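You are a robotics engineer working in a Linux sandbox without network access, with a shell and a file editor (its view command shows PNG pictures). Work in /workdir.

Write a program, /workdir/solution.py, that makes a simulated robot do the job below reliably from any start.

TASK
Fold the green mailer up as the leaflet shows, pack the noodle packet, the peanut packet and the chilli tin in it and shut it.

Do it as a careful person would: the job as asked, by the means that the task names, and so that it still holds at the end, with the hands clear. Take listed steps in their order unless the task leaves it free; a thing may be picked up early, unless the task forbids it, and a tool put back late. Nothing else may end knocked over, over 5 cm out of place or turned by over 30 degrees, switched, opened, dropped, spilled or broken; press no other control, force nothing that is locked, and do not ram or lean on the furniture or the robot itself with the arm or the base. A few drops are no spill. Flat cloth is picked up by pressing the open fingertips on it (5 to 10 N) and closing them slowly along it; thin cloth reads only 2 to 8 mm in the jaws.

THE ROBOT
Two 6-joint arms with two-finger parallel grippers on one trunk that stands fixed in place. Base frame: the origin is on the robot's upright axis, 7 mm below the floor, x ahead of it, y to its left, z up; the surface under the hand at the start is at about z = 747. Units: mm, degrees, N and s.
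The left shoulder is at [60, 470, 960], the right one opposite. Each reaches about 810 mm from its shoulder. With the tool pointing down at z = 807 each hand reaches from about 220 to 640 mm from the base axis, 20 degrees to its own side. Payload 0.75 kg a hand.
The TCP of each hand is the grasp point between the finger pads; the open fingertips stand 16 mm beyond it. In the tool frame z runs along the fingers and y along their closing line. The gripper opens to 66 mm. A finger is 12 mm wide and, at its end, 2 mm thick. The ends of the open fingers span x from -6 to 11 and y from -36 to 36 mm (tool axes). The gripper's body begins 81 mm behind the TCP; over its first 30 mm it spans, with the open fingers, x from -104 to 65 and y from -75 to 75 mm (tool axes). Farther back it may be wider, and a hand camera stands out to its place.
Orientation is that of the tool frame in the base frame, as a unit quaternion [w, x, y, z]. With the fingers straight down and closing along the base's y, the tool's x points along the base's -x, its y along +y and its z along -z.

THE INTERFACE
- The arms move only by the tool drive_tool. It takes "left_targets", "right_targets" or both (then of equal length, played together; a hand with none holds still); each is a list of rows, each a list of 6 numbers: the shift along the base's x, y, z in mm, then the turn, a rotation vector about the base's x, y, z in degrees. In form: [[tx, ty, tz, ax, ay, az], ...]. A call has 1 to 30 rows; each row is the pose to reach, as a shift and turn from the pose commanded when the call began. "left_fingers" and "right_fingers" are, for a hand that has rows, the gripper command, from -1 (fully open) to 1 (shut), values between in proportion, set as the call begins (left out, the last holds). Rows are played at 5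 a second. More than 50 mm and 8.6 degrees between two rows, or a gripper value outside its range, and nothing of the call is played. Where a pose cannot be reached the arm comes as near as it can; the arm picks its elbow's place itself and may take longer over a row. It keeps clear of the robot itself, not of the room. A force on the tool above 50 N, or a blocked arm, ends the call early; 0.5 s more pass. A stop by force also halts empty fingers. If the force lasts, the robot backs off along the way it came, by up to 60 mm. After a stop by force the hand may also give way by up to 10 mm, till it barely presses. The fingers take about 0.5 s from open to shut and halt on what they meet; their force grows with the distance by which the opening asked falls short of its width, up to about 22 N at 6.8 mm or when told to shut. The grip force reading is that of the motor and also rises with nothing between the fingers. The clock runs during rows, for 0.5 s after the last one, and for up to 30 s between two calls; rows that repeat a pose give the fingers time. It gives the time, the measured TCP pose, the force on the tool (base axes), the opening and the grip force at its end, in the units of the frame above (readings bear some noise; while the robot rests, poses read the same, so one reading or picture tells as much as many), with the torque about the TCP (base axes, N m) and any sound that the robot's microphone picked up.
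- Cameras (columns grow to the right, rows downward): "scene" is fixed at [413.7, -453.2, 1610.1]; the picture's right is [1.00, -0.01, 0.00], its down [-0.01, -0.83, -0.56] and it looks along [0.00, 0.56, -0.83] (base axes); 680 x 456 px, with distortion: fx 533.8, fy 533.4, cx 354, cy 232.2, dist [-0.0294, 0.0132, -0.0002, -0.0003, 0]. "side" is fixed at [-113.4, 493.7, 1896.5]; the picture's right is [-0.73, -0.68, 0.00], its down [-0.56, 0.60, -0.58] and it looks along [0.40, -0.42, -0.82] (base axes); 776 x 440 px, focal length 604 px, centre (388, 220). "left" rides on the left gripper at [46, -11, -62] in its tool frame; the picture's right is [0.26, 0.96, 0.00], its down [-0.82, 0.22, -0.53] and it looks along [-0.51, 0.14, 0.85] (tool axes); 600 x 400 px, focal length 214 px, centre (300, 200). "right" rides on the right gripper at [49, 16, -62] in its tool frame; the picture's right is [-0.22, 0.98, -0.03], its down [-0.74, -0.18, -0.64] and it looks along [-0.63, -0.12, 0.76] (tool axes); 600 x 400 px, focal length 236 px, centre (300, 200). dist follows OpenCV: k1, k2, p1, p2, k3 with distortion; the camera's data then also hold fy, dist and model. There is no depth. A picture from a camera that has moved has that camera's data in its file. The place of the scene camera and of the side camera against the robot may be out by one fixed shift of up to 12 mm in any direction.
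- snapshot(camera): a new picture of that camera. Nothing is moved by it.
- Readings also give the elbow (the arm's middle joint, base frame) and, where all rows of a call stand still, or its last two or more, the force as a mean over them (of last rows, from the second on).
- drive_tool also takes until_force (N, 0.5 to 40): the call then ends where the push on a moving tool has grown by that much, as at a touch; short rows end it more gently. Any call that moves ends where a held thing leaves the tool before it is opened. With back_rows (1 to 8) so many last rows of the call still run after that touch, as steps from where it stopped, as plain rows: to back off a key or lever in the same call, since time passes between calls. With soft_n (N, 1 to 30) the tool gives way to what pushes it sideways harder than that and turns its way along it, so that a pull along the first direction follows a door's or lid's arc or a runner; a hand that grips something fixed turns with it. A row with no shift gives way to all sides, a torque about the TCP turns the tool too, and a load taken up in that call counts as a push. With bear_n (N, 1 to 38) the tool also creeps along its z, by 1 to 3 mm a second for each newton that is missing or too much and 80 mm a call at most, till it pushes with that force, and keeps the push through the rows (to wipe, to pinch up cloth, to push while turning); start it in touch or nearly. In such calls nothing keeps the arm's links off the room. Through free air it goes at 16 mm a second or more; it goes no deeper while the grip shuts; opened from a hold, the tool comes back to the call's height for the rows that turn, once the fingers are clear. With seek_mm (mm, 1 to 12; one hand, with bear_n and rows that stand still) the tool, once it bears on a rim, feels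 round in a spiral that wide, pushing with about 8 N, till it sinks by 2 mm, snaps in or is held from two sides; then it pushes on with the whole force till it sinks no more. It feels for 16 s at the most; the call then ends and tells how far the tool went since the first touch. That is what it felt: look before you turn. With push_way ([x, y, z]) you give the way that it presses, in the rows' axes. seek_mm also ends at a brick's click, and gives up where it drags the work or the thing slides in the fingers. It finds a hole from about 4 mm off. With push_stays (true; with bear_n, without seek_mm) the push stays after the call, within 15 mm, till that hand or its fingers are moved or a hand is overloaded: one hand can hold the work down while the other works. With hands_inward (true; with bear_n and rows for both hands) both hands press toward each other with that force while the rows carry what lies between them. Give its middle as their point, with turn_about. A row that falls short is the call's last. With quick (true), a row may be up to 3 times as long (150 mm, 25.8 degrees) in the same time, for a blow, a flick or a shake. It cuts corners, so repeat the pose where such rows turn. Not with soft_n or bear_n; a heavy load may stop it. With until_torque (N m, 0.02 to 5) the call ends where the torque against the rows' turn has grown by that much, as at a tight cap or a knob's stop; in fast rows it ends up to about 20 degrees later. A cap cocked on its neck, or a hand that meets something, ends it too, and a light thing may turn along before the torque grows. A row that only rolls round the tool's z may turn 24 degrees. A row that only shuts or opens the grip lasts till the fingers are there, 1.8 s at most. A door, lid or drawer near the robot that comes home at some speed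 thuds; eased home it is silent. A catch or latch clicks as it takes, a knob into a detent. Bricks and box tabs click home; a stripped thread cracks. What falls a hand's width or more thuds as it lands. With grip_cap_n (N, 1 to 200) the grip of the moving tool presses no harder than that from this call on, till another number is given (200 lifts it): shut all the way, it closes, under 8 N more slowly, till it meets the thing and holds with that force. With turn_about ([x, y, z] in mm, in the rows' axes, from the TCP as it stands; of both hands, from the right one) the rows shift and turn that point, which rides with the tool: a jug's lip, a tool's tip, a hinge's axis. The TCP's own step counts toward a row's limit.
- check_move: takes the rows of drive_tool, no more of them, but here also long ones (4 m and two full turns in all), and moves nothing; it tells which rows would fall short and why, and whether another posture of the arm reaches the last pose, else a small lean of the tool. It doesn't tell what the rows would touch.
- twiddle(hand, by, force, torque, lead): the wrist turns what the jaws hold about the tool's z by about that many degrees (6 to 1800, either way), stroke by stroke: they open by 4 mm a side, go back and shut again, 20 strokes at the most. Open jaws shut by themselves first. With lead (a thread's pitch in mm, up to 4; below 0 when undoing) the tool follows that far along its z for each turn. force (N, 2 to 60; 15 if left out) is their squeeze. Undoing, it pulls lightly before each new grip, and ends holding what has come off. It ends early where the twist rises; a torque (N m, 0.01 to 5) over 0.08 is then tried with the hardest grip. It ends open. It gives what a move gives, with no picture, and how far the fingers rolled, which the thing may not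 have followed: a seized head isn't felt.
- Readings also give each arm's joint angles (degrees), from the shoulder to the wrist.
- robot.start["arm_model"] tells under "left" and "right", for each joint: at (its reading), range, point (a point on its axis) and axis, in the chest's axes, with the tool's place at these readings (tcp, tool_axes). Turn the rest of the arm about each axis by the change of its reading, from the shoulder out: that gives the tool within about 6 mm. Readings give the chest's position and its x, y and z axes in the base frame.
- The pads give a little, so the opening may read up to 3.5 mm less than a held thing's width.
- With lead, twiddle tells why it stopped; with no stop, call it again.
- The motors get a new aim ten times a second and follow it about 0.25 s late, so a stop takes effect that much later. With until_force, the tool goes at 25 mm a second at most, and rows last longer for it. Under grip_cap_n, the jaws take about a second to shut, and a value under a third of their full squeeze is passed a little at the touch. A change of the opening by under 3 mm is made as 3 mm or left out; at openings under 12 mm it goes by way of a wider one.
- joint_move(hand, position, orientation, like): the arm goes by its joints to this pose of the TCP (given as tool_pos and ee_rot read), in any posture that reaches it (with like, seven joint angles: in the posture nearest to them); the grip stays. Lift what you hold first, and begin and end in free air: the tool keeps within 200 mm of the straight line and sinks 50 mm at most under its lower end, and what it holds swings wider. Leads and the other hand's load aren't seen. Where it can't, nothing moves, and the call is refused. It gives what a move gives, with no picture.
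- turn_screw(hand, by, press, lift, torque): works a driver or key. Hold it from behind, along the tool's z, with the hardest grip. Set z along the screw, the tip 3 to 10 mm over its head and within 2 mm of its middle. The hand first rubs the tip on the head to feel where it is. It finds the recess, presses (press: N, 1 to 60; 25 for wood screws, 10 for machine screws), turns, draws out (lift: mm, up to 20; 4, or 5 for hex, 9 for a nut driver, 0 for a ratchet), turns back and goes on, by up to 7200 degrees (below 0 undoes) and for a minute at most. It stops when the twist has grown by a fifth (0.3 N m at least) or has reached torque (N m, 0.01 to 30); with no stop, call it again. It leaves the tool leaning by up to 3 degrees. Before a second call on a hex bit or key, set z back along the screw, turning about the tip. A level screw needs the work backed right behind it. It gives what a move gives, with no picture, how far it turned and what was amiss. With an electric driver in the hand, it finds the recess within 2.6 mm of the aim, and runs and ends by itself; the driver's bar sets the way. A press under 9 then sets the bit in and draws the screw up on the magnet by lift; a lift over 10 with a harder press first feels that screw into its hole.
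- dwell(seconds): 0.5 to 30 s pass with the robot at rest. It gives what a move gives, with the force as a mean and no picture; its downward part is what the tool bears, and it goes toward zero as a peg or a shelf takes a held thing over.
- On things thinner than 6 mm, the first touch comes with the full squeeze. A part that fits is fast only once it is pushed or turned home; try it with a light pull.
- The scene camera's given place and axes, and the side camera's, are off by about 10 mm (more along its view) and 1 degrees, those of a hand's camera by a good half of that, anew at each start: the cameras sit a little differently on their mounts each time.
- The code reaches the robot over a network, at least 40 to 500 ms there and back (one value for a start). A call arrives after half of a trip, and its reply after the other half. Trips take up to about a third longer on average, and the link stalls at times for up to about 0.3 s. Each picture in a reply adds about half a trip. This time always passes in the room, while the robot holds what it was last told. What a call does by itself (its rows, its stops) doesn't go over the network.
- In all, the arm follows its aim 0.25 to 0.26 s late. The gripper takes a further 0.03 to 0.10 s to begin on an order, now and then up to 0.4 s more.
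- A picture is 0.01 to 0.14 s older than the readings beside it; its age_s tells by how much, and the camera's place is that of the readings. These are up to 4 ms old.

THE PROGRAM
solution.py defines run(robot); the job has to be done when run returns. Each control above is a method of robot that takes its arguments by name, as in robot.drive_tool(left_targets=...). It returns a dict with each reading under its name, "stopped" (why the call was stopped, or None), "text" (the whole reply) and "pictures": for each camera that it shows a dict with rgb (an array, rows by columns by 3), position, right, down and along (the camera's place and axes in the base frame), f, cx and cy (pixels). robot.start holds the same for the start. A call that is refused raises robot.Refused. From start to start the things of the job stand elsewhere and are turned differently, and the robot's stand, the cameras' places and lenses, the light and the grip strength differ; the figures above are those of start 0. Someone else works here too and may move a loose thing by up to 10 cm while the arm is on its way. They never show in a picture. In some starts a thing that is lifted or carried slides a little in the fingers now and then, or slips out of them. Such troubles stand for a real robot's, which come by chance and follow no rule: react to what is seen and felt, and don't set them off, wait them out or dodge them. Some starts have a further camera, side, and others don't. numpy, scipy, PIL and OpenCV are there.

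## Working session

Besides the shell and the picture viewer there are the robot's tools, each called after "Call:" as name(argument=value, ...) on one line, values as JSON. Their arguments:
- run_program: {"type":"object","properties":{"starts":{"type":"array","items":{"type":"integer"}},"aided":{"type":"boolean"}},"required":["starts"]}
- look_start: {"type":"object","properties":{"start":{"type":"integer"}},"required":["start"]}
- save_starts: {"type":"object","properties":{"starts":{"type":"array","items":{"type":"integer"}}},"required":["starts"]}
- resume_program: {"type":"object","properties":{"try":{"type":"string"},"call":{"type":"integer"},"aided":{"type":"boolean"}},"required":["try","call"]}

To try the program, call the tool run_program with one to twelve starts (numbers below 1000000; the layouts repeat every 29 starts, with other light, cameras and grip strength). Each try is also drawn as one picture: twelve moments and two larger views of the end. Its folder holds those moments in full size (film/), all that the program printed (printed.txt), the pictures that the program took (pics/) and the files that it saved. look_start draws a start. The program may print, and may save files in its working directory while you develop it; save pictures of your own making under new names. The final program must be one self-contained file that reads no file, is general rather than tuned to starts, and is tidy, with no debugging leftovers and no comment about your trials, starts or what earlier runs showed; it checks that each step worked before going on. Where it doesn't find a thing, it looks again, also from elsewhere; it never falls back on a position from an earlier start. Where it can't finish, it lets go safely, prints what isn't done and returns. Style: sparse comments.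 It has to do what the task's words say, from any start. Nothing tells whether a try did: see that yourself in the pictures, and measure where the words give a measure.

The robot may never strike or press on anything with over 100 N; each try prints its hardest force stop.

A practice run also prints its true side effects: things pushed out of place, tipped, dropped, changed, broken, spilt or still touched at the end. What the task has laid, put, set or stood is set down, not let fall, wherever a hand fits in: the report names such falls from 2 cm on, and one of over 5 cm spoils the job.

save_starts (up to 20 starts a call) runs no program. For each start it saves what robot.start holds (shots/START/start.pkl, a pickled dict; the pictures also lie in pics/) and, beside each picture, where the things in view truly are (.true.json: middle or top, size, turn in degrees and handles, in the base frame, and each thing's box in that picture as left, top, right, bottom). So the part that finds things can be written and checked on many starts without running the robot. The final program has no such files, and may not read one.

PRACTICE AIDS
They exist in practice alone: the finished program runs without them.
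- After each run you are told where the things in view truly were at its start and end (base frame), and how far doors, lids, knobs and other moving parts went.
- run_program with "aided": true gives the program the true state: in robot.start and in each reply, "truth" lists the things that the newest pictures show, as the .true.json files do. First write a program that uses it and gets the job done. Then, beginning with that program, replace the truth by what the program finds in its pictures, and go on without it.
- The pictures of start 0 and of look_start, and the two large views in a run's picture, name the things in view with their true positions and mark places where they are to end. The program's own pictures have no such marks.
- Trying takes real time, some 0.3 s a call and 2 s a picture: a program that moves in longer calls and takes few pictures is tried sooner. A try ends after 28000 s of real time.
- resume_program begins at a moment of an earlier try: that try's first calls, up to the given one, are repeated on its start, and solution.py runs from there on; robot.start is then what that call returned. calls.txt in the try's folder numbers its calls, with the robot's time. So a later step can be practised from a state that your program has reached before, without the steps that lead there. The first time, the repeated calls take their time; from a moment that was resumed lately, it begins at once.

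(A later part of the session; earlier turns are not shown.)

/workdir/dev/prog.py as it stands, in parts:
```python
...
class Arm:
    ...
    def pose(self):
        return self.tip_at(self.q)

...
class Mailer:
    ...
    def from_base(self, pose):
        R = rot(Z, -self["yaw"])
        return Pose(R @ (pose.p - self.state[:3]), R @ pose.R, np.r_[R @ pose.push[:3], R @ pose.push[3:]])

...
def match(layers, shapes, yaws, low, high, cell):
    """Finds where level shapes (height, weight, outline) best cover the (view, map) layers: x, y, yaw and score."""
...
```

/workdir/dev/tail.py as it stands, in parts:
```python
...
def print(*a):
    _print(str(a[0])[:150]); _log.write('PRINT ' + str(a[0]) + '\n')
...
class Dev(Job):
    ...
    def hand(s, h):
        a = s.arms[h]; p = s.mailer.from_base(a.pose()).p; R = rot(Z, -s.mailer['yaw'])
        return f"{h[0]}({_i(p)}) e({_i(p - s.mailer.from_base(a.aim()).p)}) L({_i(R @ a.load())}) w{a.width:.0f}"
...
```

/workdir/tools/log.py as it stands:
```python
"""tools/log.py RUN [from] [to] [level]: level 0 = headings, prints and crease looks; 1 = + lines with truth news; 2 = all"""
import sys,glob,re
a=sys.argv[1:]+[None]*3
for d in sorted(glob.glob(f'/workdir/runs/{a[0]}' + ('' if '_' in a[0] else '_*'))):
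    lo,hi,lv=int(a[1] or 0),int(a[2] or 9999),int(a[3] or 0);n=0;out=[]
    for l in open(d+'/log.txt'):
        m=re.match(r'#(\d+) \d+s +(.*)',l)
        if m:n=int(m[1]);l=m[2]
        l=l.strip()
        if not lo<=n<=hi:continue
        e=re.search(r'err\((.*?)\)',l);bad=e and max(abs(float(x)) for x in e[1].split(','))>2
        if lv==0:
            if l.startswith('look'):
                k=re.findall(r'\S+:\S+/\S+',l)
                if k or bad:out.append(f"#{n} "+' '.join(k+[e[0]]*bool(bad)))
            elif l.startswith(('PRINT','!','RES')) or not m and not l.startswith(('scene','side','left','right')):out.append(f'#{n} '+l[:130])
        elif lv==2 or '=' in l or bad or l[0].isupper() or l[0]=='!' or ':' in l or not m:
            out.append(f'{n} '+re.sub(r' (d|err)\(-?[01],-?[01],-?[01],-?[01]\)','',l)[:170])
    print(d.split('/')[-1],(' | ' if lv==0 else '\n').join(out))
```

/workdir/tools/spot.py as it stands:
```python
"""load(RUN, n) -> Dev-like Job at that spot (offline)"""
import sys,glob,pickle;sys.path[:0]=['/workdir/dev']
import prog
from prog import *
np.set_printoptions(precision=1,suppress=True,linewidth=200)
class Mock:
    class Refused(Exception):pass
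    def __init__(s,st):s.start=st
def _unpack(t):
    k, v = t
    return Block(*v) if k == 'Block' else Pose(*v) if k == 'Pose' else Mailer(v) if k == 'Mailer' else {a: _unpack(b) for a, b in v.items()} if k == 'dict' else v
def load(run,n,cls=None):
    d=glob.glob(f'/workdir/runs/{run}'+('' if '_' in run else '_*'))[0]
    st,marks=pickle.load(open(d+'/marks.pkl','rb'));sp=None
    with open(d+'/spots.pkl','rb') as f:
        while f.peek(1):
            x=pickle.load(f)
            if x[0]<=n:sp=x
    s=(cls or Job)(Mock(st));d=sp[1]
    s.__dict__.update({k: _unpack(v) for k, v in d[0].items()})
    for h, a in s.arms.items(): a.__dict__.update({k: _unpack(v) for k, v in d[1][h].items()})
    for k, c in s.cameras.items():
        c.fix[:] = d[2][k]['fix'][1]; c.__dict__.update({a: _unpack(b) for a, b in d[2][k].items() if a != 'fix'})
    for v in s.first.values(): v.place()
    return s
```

Call:
run_program(starts=[1,5,8,9,13,22], aided=true)

```text
start 1: the program ran to its end; ended at 747 s after 472 calls; force stops 0; side effects: none; picture: runs/138_start1/film.png
truly, at the start (base frame, mm): green mailer middle [324.0, -142.0, 749.0], turned -89.0 degrees; noodle packet middle [339.0, 163.0, 764.0], turned 76.0 degrees; green mailer inside top [328.0, -142.0, 751.0], turned -89.0 degrees; peanut packet middle [436.0, 159.0, 763.0], turned 75.0 degrees; chilli tin middle [524.0, 128.0, 764.0], turned -170.0 degrees; green mailer left inner wall middle [322.0, 52.0, 749.0], turned to 0.0 degrees (shut 90.0, open 0.0); small goods board middle [426.0, 148.0, 752.0], turned -108.0 degrees; green mailer left wall top middle [322.0, 18.0, 749.0], turned to 0.0 degrees (shut 90.0, open 0.0); green mailer front wall middle [236.0, -143.0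, 749.0], turned to 0.0 degrees (shut 90.0, open 0.0); green mailer left outer wall middle [323.0, -17.0, 749.0], turned to -0.0 degrees (shut 90.0, open 0.0); green mailer back wall middle [412.0, -141.0, 749.0], turned to -0.0 degrees (shut 90.0, open 0.0); green mailer right outer wall middle [325.0, -267.0, 749.0], turned to -0.0 degrees (shut 90.0, open 0.0); green mailer left back ear middle [410.0, -26.0, 749.0], turned to 0.0 degrees (shut 90.0, open 0.0); green mailer right front ear middle [238.0, -258.0, 749.0], turned to -0.0 degrees (shut 90.0, open 0.0); green mailer right back ear middle [412.0, -256.0, 749.0], turned to 0.0 degrees (shut 90.0, open 0.0); green mailer left front ear middle [236.0, -28.0, 749.0], turned to -0.0 degrees (shut 90.0, open 0.0)
truly, at the end (base frame, mm): green mailer middle [341.0, -136.0, 749.0], turned -98.0 degrees; noodle packet middle [339.0, 163.0, 764.0], turned 76.0 degrees; green mailer inside top [345.0, -137.0, 751.0], turned -98.0 degrees; peanut packet middle [436.0, 159.0, 763.0], turned 75.0 degrees; chilli tin middle [524.0, 128.0, 764.0], turned -170.0 degrees; green mailer right lid wing middle [402.0, -251.0, 867.0], turned to 16.3 degrees (shut 90.0, open 0.0); green mailer right inner wall middle [313.0, -328.0, 750.0], turned to -0.0 degrees (shut 90.0, open 0.0); green mailer right wall top middle [318.0, -294.0, 750.0], turned to -0.0 degrees (shut 90.0, open 0.0); napkin middle [515.0, 369.0, 764.0], its own corners [[545.0, 412.0, 767.0], [609.0, 290.0, 757.0], [462.0, 310.0, 749.0], [418.0, 452.0, 749.0]], 25% lying open; green mailer right back ear middle [365.0, -230.0, 783.0], turned to 91.6 degrees (shut 90.0, open 0.0); green mailer right outer wall middle [323.0, -260.0, 750.0], turned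 to 0.5 degrees (shut 90.0, open 0.0); green mailer right front ear middle [294.0, -219.0, 782.0], turned to 91.8 degrees (shut 90.0, open 0.0); green mailer tuck flap middle [447.0, -152.0, 943.0], turned to -0.0 degrees (shut 90.0, open 0.0); green mailer lid middle [423.0, -148.0, 864.0], turned to -7.7 degrees (shut 90.0, open 0.0); green mailer back wall middle [402.0, -145.0, 781.0], turned to 80.8 degrees (shut 90.0, open 0.0); green mailer front wall middle [282.0, -128.0, 781.0], turned to 84.6 degrees (shut 90.0, open 0.0)
truly, parts that move: green mailer left inner wall turns from 90 (shut) to 0 (open) degrees: 0 at the start, 0 to 125.8 on the way, 71.6 at the end; green mailer left wall top turns from 90 (shut) to 0 (open) degrees: 0 at the start, 0 to 64.7 on the way, 37.1 at the end; green mailer front wall turns from 90 (shut) to 0 (open) degrees: 0 at the start, 0 to 152 on the way, 84.6 at the end; green mailer left outer wall turns from 90 (shut) to 0 (open) degrees: -0 at the start, -0.1 to 90.7 on the way, 49.9 at the end; green mailer back wall turns from 90 (shut) to 0 (open) degrees: -0 at the start, -0 to 92.4 on the way, 80.8 at the end; green mailer right outer wall turns from 90 (shut) to 0 (open) degrees: -0 at the start, -0.1 to 11.7 on the way, 0.5 at the end; green mailer left back ear turns from 90 (shut) to 0 (open) degrees: 0 at the start, -22.3 to 172 on the way, 89.4 at the end; green mailer right front ear turns from 90 (shut) to 0 (open) degrees: -0 at the start, -40.3 to 172 on the way, 91.8 at the end
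folding the back: row 2 (row 2: the arm would meet the robot's body; short by 5.0 mm and 3.0 degrees)
folding the left back ear: row 15 (row 15: the arm can't take that pose from this posture; short by 6.0 mm and 1.0 degrees)
locking the left side: the tabs did not click
locking the left side: the tabs did not click
locking the left side: the tabs did not click
locking the left side: the tabs did not click
STUCK step 4: the left side does not lock
marks 0:0 1:50 2:122 3:161 4:264 sim 747 real 1363

start 5: the program ran to its end; ended at 602 s after 425 calls; force stops 3, the hardest at 50 N; side effects: none; picture: runs/138_start5/film.png
truly, at the start (base frame, mm): green mailer middle [383.0, -274.0, 749.0], turned -59.0 degrees; noodle packet middle [352.0, 73.0, 764.0], turned -56.0 degrees; green mailer inside top [386.0, -272.0, 750.0], turned -59.0 degrees; peanut packet middle [461.0, 92.0, 763.0], turned -143.0 degrees; chilli tin middle [570.0, 63.0, 764.0], turned -34.0 degrees; green mailer right back ear middle [516.0, -329.0, 749.0], turned to 0.0 degrees (shut 90.0, open 0.0); green mailer back wall middle [459.0, -229.0, 749.0], turned to -0.0 degrees (shut 90.0, open 0.0); green mailer right outer wall middle [447.0, -381.0, 749.0], turned to -0.0 degrees (shut 90.0, open 0.0); green mailer right wall top middle [464.0, -411.0, 749.0], turned to 0.0 degrees (shut 90.0, open 0.0); green mailer right lid wing middle [587.0, -275.0, 749.0], turned to 0.0 degrees (shut 90.0, open 0.0); small goods board middle [470.0, 64.0, 751.0], turned -107.0 degrees; green mailer lid middle [533.0, -185.0, 749.0], turned to -0.0 degrees (shut 90.0, open 0.0); green mailer right inner wall middle [482.0, -441.0, 749.0], turned to 0.0 degrees (shut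 90.0, open 0.0); green mailer right front ear middle [367.0, -417.0, 749.0], turned to -0.0 degrees (shut 90.0, open 0.0); green mailer front wall middle [307.0, -318.0, 749.0], turned to 0.0 degrees (shut 90.0, open 0.0); green mailer left back ear middle [399.0, -131.0, 749.0], turned to 0.0 degrees (shut 90.0, open 0.0)
truly, at the end (base frame, mm): green mailer middle [335.0, -215.0, 749.0], turned -83.0 degrees; noodle packet middle [352.0, 74.0, 764.0], turned -56.0 degrees; green mailer inside top [339.0, -215.0, 750.0], turned -83.0 degrees; peanut packet middle [461.0, 93.0, 763.0], turned -143.0 degrees; chilli tin middle [570.0, 63.0, 764.0], turned -34.0 degrees; green mailer right lid wing middle [421.0, -311.0, 866.0], turned to 4.0 degrees (shut 90.0, open 0.0); green mailer right inner wall middle [359.0, -408.0, 749.0], turned to 0.1 degrees (shut 90.0, open 0.0); green mailer right front ear middle [311.0, -309.0, 782.0], turned to 91.0 degrees (shut 90.0, open 0.0); green mailer right wall top middle [355.0, -374.0, 749.0], turned to 0.9 degrees (shut 90.0, open 0.0); green mailer right back ear middle [382.0, -300.0, 782.0], turned to 91.3 degrees (shut 90.0, open 0.0); green mailer right outer wall middle [350.0, -339.0, 749.0], turned to -0.0 degrees (shut 90.0, open 0.0); green mailer tuck flap middle [422.0, -205.0, 947.0], turned to 0.0 degrees (shut 90.0, open 0.0); green mailer lid middle [409.0, -206.0, 865.0], turned to -0.1 degrees (shut 90.0, open 0.0); green mailer front wall middle [275.0, -223.0, 780.0], turned to 82.2 degrees (shut 90.0, open 0.0); green mailer back wall middle [396.0, -208.0, 780.0], turned to 81.1 degrees (shut 90.0, open 0.0); green mailer left lid wing middle [396.0, -102.0, 865.0], turned to 0.0 degrees (shut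 90.0, open 0.0)
truly, parts that move: green mailer right back ear turns from 90 (shut) to 0 (open) degrees: 0 at the start, -21.1 to 172 on the way, 91.3 at the end; green mailer back wall turns from 90 (shut) to 0 (open) degrees: -0 at the start, -0 to 90.8 on the way, 81.1 at the end; green mailer right outer wall turns from 90 (shut) to 0 (open) degrees: -0 at the start, -0.1 to 0.4 on the way, -0 at the end; green mailer right wall top turns from 90 (shut) to 0 (open) degrees: 0 at the start, 0 to 1.3 on the way, 0.9 at the end; green mailer right lid wing turns from 90 (shut) to 0 (open) degrees: 0 at the start, -9 to 61.6 on the way, 4 at the end; green mailer lid turns from 90 (shut) to 0 (open) degrees: -0 at the start, -5.2 to 3.1 on the way, -0.1 at the end; green mailer right inner wall turns from 90 (shut) to 0 (open) degrees: 0 at the start, 0 to 0.2 on the way, 0.1 at the end; green mailer right front ear turns from 90 (shut) to 0 (open) degrees: -0 at the start, -43.7 to 172 on the way, 91 at the end
folding the right wing: the fingers lost their hold
locking the left side: stopped in row 4 (right hand): the force on the tool passed its limit at 50 N (the readings are from after the stop); the comma
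locking the left side: row 4 (row 4: the arm can't take that pose from this posture; short by 7.0 mm and 2.0 degrees)
locking the left side: row 4 (row 4: the arm can't take that pose from this posture; short by 8.0 mm and 2.0 degrees)
locking the left side: row 4 (row 4: the arm can't take that pose from this posture; short by 8.0 mm and 2.0 degrees)
STUCK step 4: the left side does not lock
marks 0:0 1:49 2:139 3:176 4:318 sim 602 real 1142

start 8: the program ran to its end; ended at 489 s after 365 calls; force stops 0; side effects: none; picture: runs/138_start8/film.png
truly, at the start (base frame, mm): green mailer middle [435.0, -279.0, 747.0], turned -98.0 degrees; noodle packet middle [402.0, 5.0, 764.0], turned -175.0 degrees; green mailer inside top [439.0, -279.0, 749.0], turned -98.0 degrees; peanut packet middle [404.0, 108.0, 763.0], turned -27.0 degrees; chilli tin middle [361.0, 186.0, 763.0], turned -172.0 degrees; small goods board middle [375.0, 113.0, 750.0], turned 5.0 degrees; green mailer front wall middle [348.0, -266.0, 747.0], turned to 0.0 degrees (shut 90.0, open 0.0); green mailer left inner wall middle [463.0, -86.0, 747.0], turned to 0.0 degrees (shut 90.0, open 0.0); green mailer left front ear middle [366.0, -152.0, 747.0], turned to -0.0 degrees (shut 90.0, open 0.0); green mailer left wall top middle [458.0, -120.0, 747.0], turned to 0.0 degrees (shut 90.0, open 0.0); green mailer left outer wall middle [453.0, -155.0, 747.0], turned to -0.0 degrees (shut 90.0, open 0.0); green mailer right front ear middle [333.0, -380.0, 747.0], turned to -0.0 degrees (shut 90.0, open 0.0); green mailer right outer wall middle [417.0, -402.0, 747.0], turned to -0.0 degrees (shut 90.0, open 0.0); green mailer back wall middle [522.0, -291.0, 747.0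], turned to -0.0 degrees (shut 90.0, open 0.0); green mailer left back ear middle [537.0, -177.0, 747.0], turned to 0.0 degrees (shut 90.0, open 0.0); green mailer right wall top middle [412.0, -437.0, 747.0], turned to 0.0 degrees (shut 90.0, open 0.0)
truly, at the end (base frame, mm): green mailer middle [378.0, -264.0, 747.0], turned -86.0 degrees; noodle packet middle [402.0, 5.0, 764.0], turned -175.0 degrees; green mailer inside top [382.0, -264.0, 749.0], turned -86.0 degrees; peanut packet middle [404.0, 108.0, 763.0], turned -27.0 degrees; chilli tin middle [361.0, 186.0, 763.0], turned -172.0 degrees; green mailer right wall top middle [389.0, -424.0, 747.0], turned to -0.0 degrees (shut 90.0, open 0.0); green mailer right inner wall middle [392.0, -458.0, 747.0], turned to 0.0 degrees (shut 90.0, open 0.0); green mailer right front ear middle [300.0, -385.0, 747.0], turned to 0.1 degrees (shut 90.0, open 0.0); green mailer right outer wall middle [387.0, -389.0, 747.0], turned to 0.0 degrees (shut 90.0, open 0.0); green mailer right back ear middle [472.0, -373.0, 747.0], turned to 0.0 degrees (shut 90.0, open 0.0); green mailer front wall middle [290.0, -271.0, 747.0], turned to -0.0 degrees (shut 90.0, open 0.0); green mailer back wall middle [466.0, -258.0, 747.0], turned to -0.0 degrees (shut 90.0, open 0.0); green mailer right lid wing middle [560.0, -357.0, 747.0], turned to 0.0 degrees (shut 90.0, open 0.0); green mailer lid middle [552.0, -252.0, 747.0], turned to 0.0 degrees (shut 90.0, open 0.0); green mailer left front ear middle [283.0, -156.0, 747.0], turned to 0.0 degrees (shut 90.0, open 0.0); green mailer left outer wall middle [369.0, -140.0, 747.0], turned to 0.0 degrees (shut 90.0, open 0.0)
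truly, parts that move: green mailer front wall turns from 90 (shut) to 0 (open) degrees: 0 at the start, 0 to 0 on the way, -0 at the end; green mailer left inner wall turns from 90 (shut) to 0 (open) degrees: 0 at the start, 0 to 0 on the way, 0 at the end; green mailer left front ear turns from 90 (shut) to 0 (open) degrees: -0 at the start, -0 to -0 on the way, 0 at the end; green mailer left wall top turns from 90 (shut) to 0 (open) degrees: 0 at the start, 0 to 0 on the way, -0 at the end; green mailer left outer wall turns from 90 (shut) to 0 (open) degrees: -0 at the start, -0 to -0 on the way, 0 at the end; green mailer right front ear turns from 90 (shut) to 0 (open) degrees: -0 at the start, -0 to 0.1 on the way, 0.1 at the end; green mailer right outer wall turns from 90 (shut) to 0 (open) degrees: -0 at the start, -0 to -0 on the way, 0 at the end; green mailer back wall turns from 90 (shut) to 0 (open) degrees: -0 at the start, -0 to -0 on the way, -0 at the end
folding the right wing: row 7 (row 7: joint 2 at its end (1 is at the shoulder); short by 12.0 mm and 1.0 degrees)
folding the right wing: row 4 (row 4: joint 2 at its end (1 is at the shoulder); short by 10.0 mm and 1.0 degrees)
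folding the right wing: row 4 (row 4: joint 2 at its end (1 is at the shoulder); short by 8.0 mm and 1.0 degrees)
folding the right wing: row 4 (row 4: joint 2 at its end (1 is at the shoulder); short by 6.0 mm and 1.0 degrees)
STUCK step 1: the right wing does not stay folded
marks 0:0 1:50 sim 489 real 524

start 9: the program ran to its end; ended at 884 s after 495 calls; force stops 0; side effects: none; picture: runs/138_start9/film.png
truly, at the start (base frame, mm): green mailer middle [350.0, -169.0, 741.0], turned -113.0 degrees; noodle packet middle [324.0, 170.0, 757.0], turned 108.0 degrees; green mailer inside top [354.0, -171.0, 743.0], turned -113.0 degrees; peanut packet middle [416.0, 168.0, 756.0], turned -6.0 degrees; chilli tin middle [494.0, 169.0, 756.0], turned 104.0 degrees; green mailer front wall middle [269.0, -135.0, 741.0], turned to 0.0 degrees (shut 90.0, open 0.0); green mailer left front ear middle [314.0, -29.0, 741.0], turned to -0.0 degrees (shut 90.0, open 0.0); green mailer left outer wall middle [398.0, -54.0, 741.0], turned to -0.0 degrees (shut 90.0, open 0.0); green mailer back wall middle [431.0, -203.0, 741.0], turned to -0.0 degrees (shut 90.0, open 0.0); green mailer right front ear middle [225.0, -241.0, 741.0], turned to -0.0 degrees (shut 90.0, open 0.0); green mailer right outer wall middle [301.0, -284.0, 741.0], turned to -0.0 degrees (shut 90.0, open 0.0); green mailer left wall top middle [412.0, -22.0, 741.0], turned to 0.0 degrees (shut 90.0, open 0.0); green mailer left back ear middle [474.0, -97.0, 741.0], turned to 0.0 degrees (shut 90.0, open 0.0); green mailer right wall top middle [288.0, -316.0, 741.0], turned to 0.0 degrees (shut 90.0, open 0.0); green mailer right back ear middle [385.0, -309.0, 741.0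], turned to 0.0 degrees (shut 90.0, open 0.0); green mailer left inner wall middle [425.0, 10.0, 741.0], turned to 0.0 degrees (shut 90.0, open 0.0)
truly, at the end (base frame, mm): green mailer middle [365.0, -67.0, 741.0], turned -97.0 degrees; noodle packet middle [372.0, -72.0, 769.0], turned 83.0 degrees; green mailer inside top [369.0, -68.0, 743.0], turned -97.0 degrees; peanut packet middle [375.0, -41.0, 751.0], turned -10.0 degrees; chilli tin middle [366.0, -107.0, 751.0], turned 84.0 degrees; napkin middle [513.0, 380.0, 756.0], its own corners [[543.0, 425.0, 758.0], [610.0, 304.0, 749.0], [462.0, 320.0, 740.0], [414.0, 461.0, 740.0]], 25% lying open; green mailer right lid wing middle [357.0, -146.0, 831.0], turned to 95.5 degrees (shut 90.0, open 0.0); green mailer right wall top middle [355.0, -157.0, 805.0], turned to 80.8 degrees (shut 90.0, open 0.0); green mailer right outer wall middle [354.0, -160.0, 773.0], turned to 89.6 degrees (shut 90.0, open 0.0); green mailer right inner wall middle [355.0, -153.0, 774.0], turned to 98.5 degrees (shut 90.0, open 0.0); small goods board middle [417.0, 183.0, 743.0], turned -88.0 degrees; green mailer tuck flap middle [323.0, -62.0, 879.0], turned to 66.0 degrees (shut 90.0, open 0.0); green mailer lid middle [385.0, -69.0, 846.0], turned to 39.6 degrees (shut 90.0, open 0.0); green mailer back wall middle [421.0, -74.0, 773.0], turned to 91.0 degrees (shut 90.0, open 0.0); green mailer front wall middle [309.0, -60.0, 772.0], turned to 89.4 degrees (shut 90.0, open 0.0)
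truly, parts that move: green mailer front wall turns from 90 (shut) to 0 (open) degrees: 0 at the start, 0 to 148.3 on the way, 89.4 at the end; green mailer left front ear turns from 90 (shut) to 0 (open) degrees: -0 at the start, -33.9 to 172 on the way, 89.5 at the end; green mailer left outer wall turns from 90 (shut) to 0 (open) degrees: -0 at the start, -0.1 to 90.5 on the way, 89.6 at the end; green mailer back wall turns from 90 (shut) to 0 (open) degrees: -0 at the start, -0 to 91.2 on the way, 91 at the end; green mailer right front ear turns from 90 (shut) to 0 (open) degrees: -0 at the start, -23.8 to 172 on the way, 89.7 at the end; green mailer right outer wall turns from 90 (shut) to 0 (open) degrees: -0 at the start, -0.9 to 90.4 on the way, 89.6 at the end; green mailer left wall top turns from 90 (shut) to 0 (open) degrees: 0 at the start, 0 to 98.1 on the way, 85.2 at the end; green mailer left back ear turns from 90 (shut) to 0 (open) degrees: 0 at the start, -18.6 to 172 on the way, 89.5 at the end
le "solution.py", line 1971, in play
    return super().play(*a, **k)
           ~~~~~~~~~~~~^^^^^^^^^
  File "solution.py", line 320, in play
    reply = self.take(self.robot.drive_tool(**args))
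                      ~~~~~~~~~~~~~~~~~~~~~^^^^^^^^
           ~~~~~~~~~~~~^^
Refused: row 1 steps farther than a row can; nothing moved

marks 0:0 1:53 2:116 3:155 4:255 5:292 6:325 7:405 8:465 sim 884 real 1568

start 13: the program ran to its end; ended at 644 s after 410 calls; force stops 0; side effects: none; picture: runs/138_start13/film.png
truly, at the start (base frame, mm): green mailer middle [422.0, -213.0, 745.0], turned -123.0 degrees; noodle packet middle [393.0, 122.0, 761.0], turned 150.0 degrees; green mailer inside top [425.0, -215.0, 747.0], turned -123.0 degrees; peanut packet middle [482.0, 99.0, 761.0], turned 68.0 degrees; chilli tin middle [546.0, 89.0, 760.0], turned 112.0 degrees; green mailer front wall middle [348.0, -165.0, 745.0], turned to 0.0 degrees (shut 90.0, open 0.0); green mailer right front ear middle [286.0, -262.0, 745.0], turned to -0.0 degrees (shut 90.0, open 0.0); green mailer right outer wall middle [354.0, -318.0, 745.0], turned to -0.0 degrees (shut 90.0, open 0.0); small goods board middle [474.0, 115.0, 748.0], turned -97.0 degrees; green mailer left front ear middle [411.0, -69.0, 745.0], turned to -0.0 degrees (shut 90.0, open 0.0); green mailer right wall top middle [335.0, -347.0, 745.0], turned to 0.0 degrees (shut 90.0, open 0.0); green mailer back wall middle [496.0, -261.0, 745.0], turned to -0.0 degrees (shut 90.0, open 0.0); green mailer right back ear middle [432.0, -356.0, 745.0], turned to 0.0 degrees (shut 90.0, open 0.0); green mailer right inner wall middle [316.0, -376.0, 745.0], turned to 0.0 degrees (shut 90.0, open 0.0); green mailer left outer wall middle [490.0, -108.0, 745.0], turned to -0.0 degrees (shut 90.0, open 0.0); green mailer left inner wall middle [527.0, -50.0, 745.0], turned to 0.0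 degrees (shut 90.0, open 0.0)
truly, at the end (base frame, mm): green mailer middle [373.0, -127.0, 745.0], turned -90.0 degrees; noodle packet middle [393.0, 122.0, 761.0], turned 150.0 degrees; green mailer inside top [377.0, -127.0, 747.0], turned -90.0 degrees; peanut packet middle [482.0, 99.0, 761.0], turned 68.0 degrees; chilli tin middle [546.0, 89.0, 760.0], turned 112.0 degrees; green mailer right lid wing middle [443.0, -233.0, 863.0], turned to -1.7 degrees (shut 90.0, open 0.0); green mailer right inner wall middle [372.0, -321.0, 747.0], turned to 0.4 degrees (shut 90.0, open 0.0); green mailer right wall top middle [372.0, -287.0, 746.0], turned to 0.8 degrees (shut 90.0, open 0.0); green mailer right outer wall middle [372.0, -252.0, 746.0], turned to 0.6 degrees (shut 90.0, open 0.0); green mailer right front ear middle [335.0, -216.0, 780.0], turned to 92.7 degrees (shut 90.0, open 0.0); green mailer right back ear middle [407.0, -216.0, 778.0], turned to 93.3 degrees (shut 90.0, open 0.0); green mailer tuck flap middle [454.0, -128.0, 945.0], turned to 0.2 degrees (shut 90.0, open 0.0); green mailer lid middle [443.0, -128.0, 863.0], turned to -1.0 degrees (shut 90.0, open 0.0); green mailer front wall middle [311.0, -127.0, 776.0], turned to 79.6 degrees (shut 90.0, open 0.0); green mailer back wall middle [433.0, -128.0, 777.0], turned to 83.9 degrees (shut 90.0, open 0.0); napkin middle [642.0, 290.0, 760.0], its own corners [[677.0, 329.0, 763.0], [727.0, 201.0, 753.0], [583.0, 237.0, 745.0], [555.0, 384.0, 745.0]], 25% lying open
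truly, parts that move: green mailer front wall turns from 90 (shut) to 0 (open) degrees: 0 at the start, 0 to 149.9 on the way, 79.6 at the end; green mailer right front ear turns from 90 (shut) to 0 (open) degrees: -0 at the start, -32.8 to 172 on the way, 92.7 at the end; green mailer right outer wall turns from 90 (shut) to 0 (open) degrees: -0 at the start, -0.1 to 11.1 on the way, 0.6 at the end; green mailer left front ear turns from 90 (shut) to 0 (open) degrees: -0 at the start, -35.5 to 172 on the way, 92.6 at the end; green mailer right wall top turns from 90 (shut) to 0 (open) degrees: 0 at the start, 0 to 1.2 on the way, 0.8 at the end; green mailer back wall turns from 90 (shut) to 0 (open) degrees: -0 at the start, -0 to 92.5 on the way, 83.9 at the end; green mailer right back ear turns from 90 (shut) to 0 (open) degrees: 0 at the start, -31.4 to 172 on the way, 93.3 at the end; green mailer right inner wall turns from 90 (shut) to 0 (open) degrees: 0 at the start, 0 to 0.4 on the way, 0.4 at the end
locking the left side: the side does not lie on the finger
locking the left side: row 4 (row 4: the arm can't take that pose from this posture; short by 8.0 mm and 3.0 degrees)
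locking the left side: row 5 (row 5: the arm can't take that pose from this posture; short by 15.0 mm and 6.0 degrees)
locking the left side: the left hand does not reach [380. -53. 778.]
STUCK step 4: the left side does not lock
marks 0:0 1:49 2:135 3:173 4:289 sim 644 real 1143

start 22: the program ran to its end; ended at 808 s after 474 calls; force stops 0; side effects: none; picture: runs/138_start22/film.png
truly, at the start (base frame, mm): green mailer middle [317.0, -180.0, 732.0], turned -137.0 degrees; noodle packet middle [458.0, 101.0, 747.0], turned 49.0 degrees; green mailer inside top [319.0, -183.0, 733.0], turned -137.0 degrees; peanut packet middle [384.0, 147.0, 747.0], turned -102.0 degrees; chilli tin middle [305.0, 135.0, 747.0], turned 147.0 degrees; small goods board middle [387.0, 126.0, 734.0], turned 83.0 degrees; green mailer left front ear middle [342.0, -38.0, 732.0], turned to -0.0 degrees (shut 90.0, open 0.0); green mailer front wall middle [257.0, -115.0, 732.0], turned to 0.0 degrees (shut 90.0, open 0.0); green mailer left outer wall middle [408.0, -95.0, 732.0], turned to -0.0 degrees (shut 90.0, open 0.0); green mailer back wall middle [376.0, -244.0, 732.0], turned to -0.0 degrees (shut 90.0, open 0.0); green mailer left wall top middle [434.0, -71.0, 732.0], turned to 0.0 degrees (shut 90.0, open 0.0); green mailer left back ear middle [460.0, -165.0, 732.0], turned to 0.0 degrees (shut 90.0, open 0.0); green mailer left inner wall middle [459.0, -48.0, 732.0], turned to 0.0 degrees (shut 90.0, open 0.0); green mailer right outer wall middle [225.0, -264.0, 732.0], turned to -0.0 degrees (shut 90.0, open 0.0); green mailer right front ear middle [173.0, -194.0, 732.0], turned to -0.0 degrees (shut 90.0, open 0.0); green mailer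 right back ear middle [291.0, -321.0, 732.0], turned to 0.0 degrees (shut 90.0, open 0.0)
truly, at the end (base frame, mm): green mailer middle [356.0, -110.0, 732.0], turned -99.0 degrees; noodle packet middle [458.0, 101.0, 747.0], turned 49.0 degrees; green mailer inside top [360.0, -110.0, 733.0], turned -99.0 degrees; peanut packet middle [384.0, 147.0, 747.0], turned -102.0 degrees; chilli tin middle [305.0, 135.0, 747.0], turned 147.0 degrees; green mailer right lid wing middle [411.0, -225.0, 849.0], turned to 5.9 degrees (shut 90.0, open 0.0); green mailer right inner wall middle [325.0, -301.0, 733.0], turned to 0.4 degrees (shut 90.0, open 0.0); green mailer right wall top middle [331.0, -268.0, 732.0], turned to 0.7 degrees (shut 90.0, open 0.0); green mailer right back ear middle [377.0, -204.0, 765.0], turned to 90.3 degrees (shut 90.0, open 0.0); green mailer right outer wall middle [336.0, -233.0, 732.0], turned to 0.4 degrees (shut 90.0, open 0.0); green mailer right front ear middle [307.0, -192.0, 765.0], turned to 91.9 degrees (shut 90.0, open 0.0); green mailer tuck flap middle [443.0, -123.0, 930.0], turned to 0.5 degrees (shut 90.0, open 0.0); napkin middle [542.0, 278.0, 746.0], its own corners [[579.0, 316.0, 749.0], [622.0, 185.0, 739.0], [480.0, 229.0, 731.0], [460.0, 376.0, 731.0]], 25% lying open; green mailer lid middle [429.0, -121.0, 848.0], turned to -1.2 degrees (shut 90.0, open 0.0); green mailer back wall middle [416.0, -119.0, 763.0], turned to 81.6 degrees (shut 90.0, open 0.0); small goods board middle [387.0, 126.0, 734.0], turned 83.0 degrees
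truly, parts that move: green mailer left front ear turns from 90 (shut) to 0 (open) degrees: -0 at the start, -29.4 to 172 on the way, 88.6 at the end; green mailer front wall turns from 90 (shut) to 0 (open) degrees: 0 at the start, 0 to 147.7 on the way, 83.2 at the end; green mailer left outer wall turns from 90 (shut) to 0 (open) degrees: -0 at the start, -0.6 to 90.6 on the way, 50.4 at the end; green mailer back wall turns from 90 (shut) to 0 (open) degrees: -0 at the start, -0 to 92.4 on the way, 81.6 at the end; green mailer left wall top turns from 90 (shut) to 0 (open) degrees: 0 at the start, -0.4 to 64.6 on the way, 36.7 at the end; green mailer left back ear turns from 90 (shut) to 0 (open) degrees: 0 at the start, -17.4 to 172 on the way, 89.9 at the end; green mailer left inner wall turns from 90 (shut) to 0 (open) degrees: 0 at the start, -0.4 to 127 on the way, 74.6 at the end; green mailer right outer wall turns from 90 (shut) to 0 (open) degrees: -0 at the start, -0.7 to 9.1 on the way, 0.4 at the end
locking the left side: the side does not lie on the finger
locking the left side: the tabs did not click
locking the left side: the left hand was held off its way
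locking the left side: the tabs did not click
STUCK step 4: the left side does not lock
marks 0:0 1:51 2:133 3:175 4:295 sim 808 real 1489
```

```bash
cd /workdir && python3 tools/log.py 138_start1 264 325 1 | cut -c1-120 | head -32; python3 tools/log.py 138_start22 295 390 1 | cut -c1-120 | head -48
```

```text
138_start1 264 look (409,-185,749,12) Lfe:89/90
264 STEP 4 locking the left side
265 r(6,-87,6) e(2,0,2) L(14,3,-5) w2 M=408,-185,750,13,0 front=85
266 r(-23,-114,85) e(0,0,0) L(-4,0,-2) w28 M=406,-175,749,12,0 back=81 Rbe=91
272 r(14,-88,12) e(5,2,7) L(5,1,-6) w2 M=409,-175,750,14,0 back=83 Rbe=93
273 r(11,-91,4) e(-3,-3,-8) L(-8,-1,-10) w2 back=92 Rbe=91
276 PLACE (320,-133,749,2)
276 PLACE (335,-143,749,-13)
278 r(10,-91,5) e(0,0,-1) L(-1,-1,-22) w2 M=339,-146,749,-15,0
284 r(6,-90,6) e(0,0,0) L(0,0,-14) w2 M=339,-148,768,-15,12 Router=12
285 l(2,206,39) e(2,1,1) L(0,0,1) w0 Rfe=91
286 r(5,-89,4) e(-1,-1,0) L(-1,-2,-19) w2 M=339,-146,749,-15,0 Linner=7 Ltop=8 Louter=18 Router=1
289 look (341,-146,749,-15) Louter:23/18
290 l(7,163,83) e(4,4,-2) L(-3,1,2) w30 Louter=53
291 l(12,101,85) e(5,4,1) L(-3,2,0) w66 Linner=15 Ltop=15 Louter=86 Lwing=-3
292 l(15,75,61) e(8,6,9) L(6,-8,-7) w66 Linner=28 Ltop=42 Louter=89 Lwing=-6
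293 l(16,75,53) e(9,4,11) L(8,-10,-11) w63 Linner=54 Ltop=36
294 l(16,73,51) e(9,2,14) L(6,-8,-6) w53 Linner=68 Lbe=99 Lfe=93 Lwing=-2
295 !  stopped in row 3 (left hand): the held thing left the tool; the commanded pose is now the measured one Linner=84
296 l(14,78,39) e(10,3,8) L(-4,1,-3) w41 Linner=96 Lbe=94
297 l(10,81,32) e(8,2,5) L(-2,0,-2) w30 Linner=111 Ltop=40 Lbe=98
298 l(5,85,27) e(4,1,3) L(2,-3,-5) w21 Linner=121 Ltop=42 Lbe=93 Lfe=91
299 l(3,89,26) e(6,-1,6) L(-8,7,2) w22 Linner=126 Lbe=91
300 l(0,91,25) e(3,1,-4) L(-3,3,2) w8 M=337,-145,750,-14,0 Linner=123 Ltop=56
301 l(-2,92,24) e(1,1,-3) L(-3,2,-13) w9 Linner=120 Ltop=59
306 l(-1,93,24) e(0,1,-0) L(1,-1,-0) w26 Linner=118
308 look (339,-144,749,-13) d(-2,1,0,2) Ltop=57
309 l(-3,94,78) e(0,4,-8) L(-7,7,7) w26 Linner=115 Ltop=54
310 l(-4,93,82) e(-1,2,-4) L(-1,0,-0) w0 Linner=112
311 l(-6,91,80) e(-3,1,-6) L(2,-2,-0) w0 Linner=96 Ltop=61
312 l(-4,91,82) e(-1,1,-4) L(0,0,0) w26 Ltop=58
312 PRINT locking the left side: the tabs did not click
138_start22 295 look (416,-205,731,17) err(1,-2,0,0) Lfe:87/94
295 STEP 4 locking the left side
295 PLACE (340,-178,731,-24)
295 PLACE (353,-187,731,13)
297 r(7,-88,5) e(0,0,-1) L(-8,-3,-19) w2 M=358,-184,732,14,0
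300 look (359,-187,731,15) d(5,0,0,2) err(6,-1,0,2)
303 r(-1,-88,6) e(0,0,-1) L(-6,-2,-10) w2 M=360,-184,741,13,6 Router=6
305 r(0,-87,5) e(1,1,0) L(-3,-1,-14) w2 M=360,-183,732,14,0 Router=1
310 look (361,-189,731,15) d(3,-1,0,0) err(7,-4,0,2) Louter:-2/0
310 PRINT locking the left side: the side does not lie on the finger
318 r(-31,-111,87) e(0,0,1) L(0,0,-5) w28 back=82
324 look (356,-185,731,14) d(-6,3,0,-2) Louter:0/0 Ltop:2/1 Linner:-2/-0
330 r(14,-88,11) e(5,2,6) L(-5,-2,-4) w2 M=364,-183,732,16,0 back=86
331 r(12,-89,5) e(-3,0,-6) L(-11,-4,-7) w2 back=92 lid=-3
334 PLACE (336,-178,731,-25)
334 PLACE (366,-191,731,0)
336 r(8,-88,5) e(0,0,-1) L(-2,-1,-23) w2 M=372,-187,732,0,0
342 r(7,-89,6) e(0,0,-0) L(6,4,-26) w2 M=372,-188,746,0,9 Router=9
343 l(5,214,36) e(5,9,-2) L(2,-6,-3) w0 M=375,-192,746,-1,9
344 r(9,-91,5) e(2,-4,0) L(-5,-1,-12) w2 M=375,-191,732,-1,0 Louter=14 Ltop=8 Linner=7 Router=1
349 look (369,-193,731,-1) d(2,-2,0,-0) Louter:16/14
350 l(5,162,83) e(2,3,-1) L(-4,5,4) w30 Louter=39 Ltop=30 Linner=14
351 l(10,98,86) e(4,1,2) L(-1,1,2) w66 Louter=82 Ltop=27 Lwing=-4
352 l(18,71,66) e(11,2,14) L(5,-11,-10) w66 M=377,-192,732,-2,0 Louter=90 Ltop=37 Linner=26
352 PLACE (340,-125,731,-12)
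354 r(14,-95,4) e(0,1,-1) L(-4,-6,-26) w2 M=350,-133,732,-12,0 Ltop=35 Linner=21 Rfe=94 Rbe=96
357 l(13,72,50) e(6,1,7) L(-2,1,1) w63 Ltop=41 Linner=52
358 l(12,73,44) e(6,1,7) L(1,-2,-4) w54 Lbe=98 Linner=70
359 !  stopped in row 4 (left hand): the held thing left the tool; the commanded pose is now the measured one Linner=99 
360 l(5,80,27) e(2,4,-3) L(-4,3,0) w42 Lbe=94 Linner=104
361 l(3,81,25) e(2,1,-2) L(1,-1,-4) w32 Linner=114
362 l(3,84,23) e(2,0,-0) L(-1,1,-5) w22 Lfe=90 Linner=124
363 l(1,88,24) e(4,-3,4) L(-7,7,3) w23 M=348,-133,732,-11,0 Lbe=92 Linner=126
364 l(-3,90,23) e(0,-1,-6) L(-7,7,5) w8 Ltop=57 Linner=122
365 l(-4,91,22) e(-1,0,-5) L(-2,2,-13) w9 M=346,-133,732,-9,0 Ltop=62 Linner=117
370 l(-3,89,22) e(1,-1,0) L(-3,3,1) w26 Ltop=56 Linner=113
373 l(-2,94,81) e(1,3,-5) L(-1,0,-1) w26 Ltop=52 Linner=107
374 l(-4,92,82) e(-1,1,-4) L(2,-3,-2) w0 Lfe=87 Louter=51 Ltop=35 Linner=71
375 l(-4,93,80) e(-1,3,-6) L(-3,3,4) w0 Louter=47
376 l(-4,93,81) e(-1,3,-5) L(-1,0,1) w26 Louter=53
376 PRINT locking the left side: the tabs did not click
378 r(7,-85,4) e(0,0,0) L(1,2,-26) w2 Rfe=97
381 go1 l(-102,566,230) e(0,0,1) L(2,0,-2) w66 lid=-1
382 r(8,-84,5) e(1,2,1) L(-1,-2,-5) w2 M=347,-131,732,-9,0
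383 r(-23,-112,83) e(-2,-1,-1) L(0,-1,7) w28 M=348,-125,732,-9,0 back=82 Rfe=94
390 look (344,-128,731,-10) d(2,7,0,0) Louter:50/51 Ltop:46/36 Linner:59/71
```

```bash
cd /workdir && python3 tools/log.py 138_start5 318 372 1 | cut -c1-110 | head -14; grep -B2 "passed its limit" runs/138_start5/log.txt | cut -c1-100 | head -8; python3 tools/log.py 138_start13 289 410 1 | cut -c1-110 | grep -v "^[0-9]* ?" | head -22; cat > /tmp/d.py <<'EOF'
import sys;sys.path[:0]=['/workdir/tools','/workdir/dev']
from spot import *
for r in ('138_start1','138_start5','138_start13','137_start9'):
  for l in open(f'/workdir/runs/{r}/log.txt'):
    m=re.match(r'#(\d+) \d+s \? (\w+) hand.*\(row (.{28})',l)
    if m:j=load(r,int(m[1]));a=j.arms[m[2]];print(r[3:],m[1],m[2],m[3],a.q.round(),j.mailer.from_base(a.pose()).p.round())
EOF
python3 /tmp/d.py
```

```text
138_start5 318 look (395,-231,749,13) Lfe:88/93
318 STEP 4 locking the left side
318 PLACE (325,-210,749,-17)
318 PLACE (328,-215,749,5)
320 !  stopped in row 4 (right hand): the force on the tool passed its limit at 50 N (the readings are from af
320 PRINT locking the left side: stopped in row 4 (right hand): the force on the tool passed its limit at 50 N
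323 !  stopped (right hand): the force on the tool passed its limit at 50 N (the readings are from after the s
327 r(-21,-115,84) e(-1,0,-1) L(5,1,3) w28 back=81
333 look (346,-213,749,-5) d(18,1,0,-10) Louter:0/0 Ltop:0/0 Linner:0/-0
340 r(9,-88,7) e(0,2,2) L(8,4,-12) w2 M=348,-214,749,-4,0 Rbe=93 back=88 Rfe=93
341 r(8,-89,5) e(0,-1,-2) L(-9,-6,-16) w2 back=90
344 PLACE (328,-210,749,-20)
344 PLACE (325,-216,749,4)
346 r(7,-90,4) e(0,0,-1) L(0,0,-25) w2 M=342,-210,749,-5,0 Rbe=86 Rfe=83
#86 134s   r(183,-96,94) e(0,-1,-2) L(1,0,-0) w66 back=-0 Rwing=29
#87 135s   l(-16,64,5) e(0,0,-0) L(0,-2,-28) w60
#88 138s !  stopped (left hand): the force on the tool passed its limit at 50 N (the readings are fr
--
#318 473s PLACE (325,-210,749,-17)
#318 473s PLACE (328,-215,749,5)
#320 481s !  stopped in row 4 (right hand): the force on the tool passed its limit at 50 N (the read
#320 481s   r(7,-90,5) e(0,0,0) L(0,0,0) w2
138_start13 289 look (426,-217,746,22) Lfe:90/93
289 STEP 4 locking the left side
289 PLACE (346,-171,746,-7)
289 PLACE (386,-190,746,7)
291 r(7,-96,4) e(-1,0,-2) L(-25,-12,-3) w2 M=385,-192,745,10,0 Rfe=88 Rbe=89
297 r(5,-94,4) e(-1,-1,-1) L(0,1,-14) w2 M=385,-193,754,10,5 Router=6
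299 r(5,-92,4) e(0,0,0) L(-14,-6,-2) w2 M=385,-192,746,10,0 Router=0
302 look (384,-194,746,9) Louter:0/-0
302 PRINT locking the left side: the side does not lie on the finger
309 r(-26,-122,85) e(0,1,2) L(9,2,-10) w28 back=84
315 look (384,-194,746,9) Louter:-0/-0 Ltop:8/1 Linner:-7/0
321 r(12,-89,10) e(3,1,5) L(17,6,-15) w2 M=388,-192,745,11,0 Rfe=93 back=88 Rbe=93
322 r(11,-91,6) e(-1,-2,-4) L(-10,-3,-13) w2 back=92 Rbe=90
325 PLACE (357,-179,746,-6)
327 PRINT locking the left side: row 4 (row 4: the arm can't take that pose from this posture; short by 8.0 mm
334 r(-21,-116,86) e(1,2,-0) L(1,-1,5) w28 back=84
340 look (388,-194,746,11) Louter:-0/-0 Ltop:2/1 Linner:-1/0
346 r(13,-87,9) e(4,3,4) L(13,4,-9) w2 M=392,-191,745,13,0 back=89 Rbe=94
347 r(12,-89,6) e(-1,-1,-3) L(-4,-1,-22) w2 back=92
350 PLACE (352,-178,746,-6)
352 PRINT locking the left side: row 5 (row 5: the arm can't take that pose from this posture; short by 15.0 m
359 r(-22,-117,87) e(1,-1,0) L(-5,-1,4) w28 back=84
_start1 74 right 18: the arm would meet the r [139. -18. 131. -41. 110.  -6.] [-271. -139.  296.]
_start1 75 right 2: the arm would meet the ro [139. -18. 131. -41. 110.  -6.] [-271. -139.  296.]
_start1 76 right 2: the arm would meet the ro [139. -18. 131. -41. 110.  -6.] [-271. -139.  296.]
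_start1 233 left 15: the arm can't take that  [  59.   54.   74.  114.   -4. -112.] [20. 75. 16.]
_start5 356 left 4: the arm can't take that p [ 55.  20. 118.  80.   8. -21.] [  2. 253.  83.]
_start5 383 left 4: the arm can't take that p [ 57.  20. 118.  62.   5.   1.] [ -1. 251.  84.]
_start5 410 left 4: the arm can't take that p [ 57.  21. 118.  62.   5.  -0.] [ -0. 251.  83.]
_start13 327 left 4: the arm can't take that p [ 52.  21. 117.  72.   8.  -9.] [ -0. 252.  84.]
_start13 352 left 5: the arm can't take that p [ 55.  22. 118.  27.   0.  41.] [  2. 253.  74.]
_start9 84 right 26: the arm would meet the r [16. 25. 96.  4. 57. 33.] [183. -97. 101.]
_start9 99 right 6: the arm would meet the ro [ -12.   26.  139.   93.   63. -105.] [ 107. -155.   74.]
_start9 239 left 15: the arm can't take that  [ 56.  55.  72.  31.   5. -30.] [19. 74. 15.]
_start9 523 right 14: the arm would meet the r [113. -22. 138. -63.  85. -26.] [-195. -196.  288.]
```

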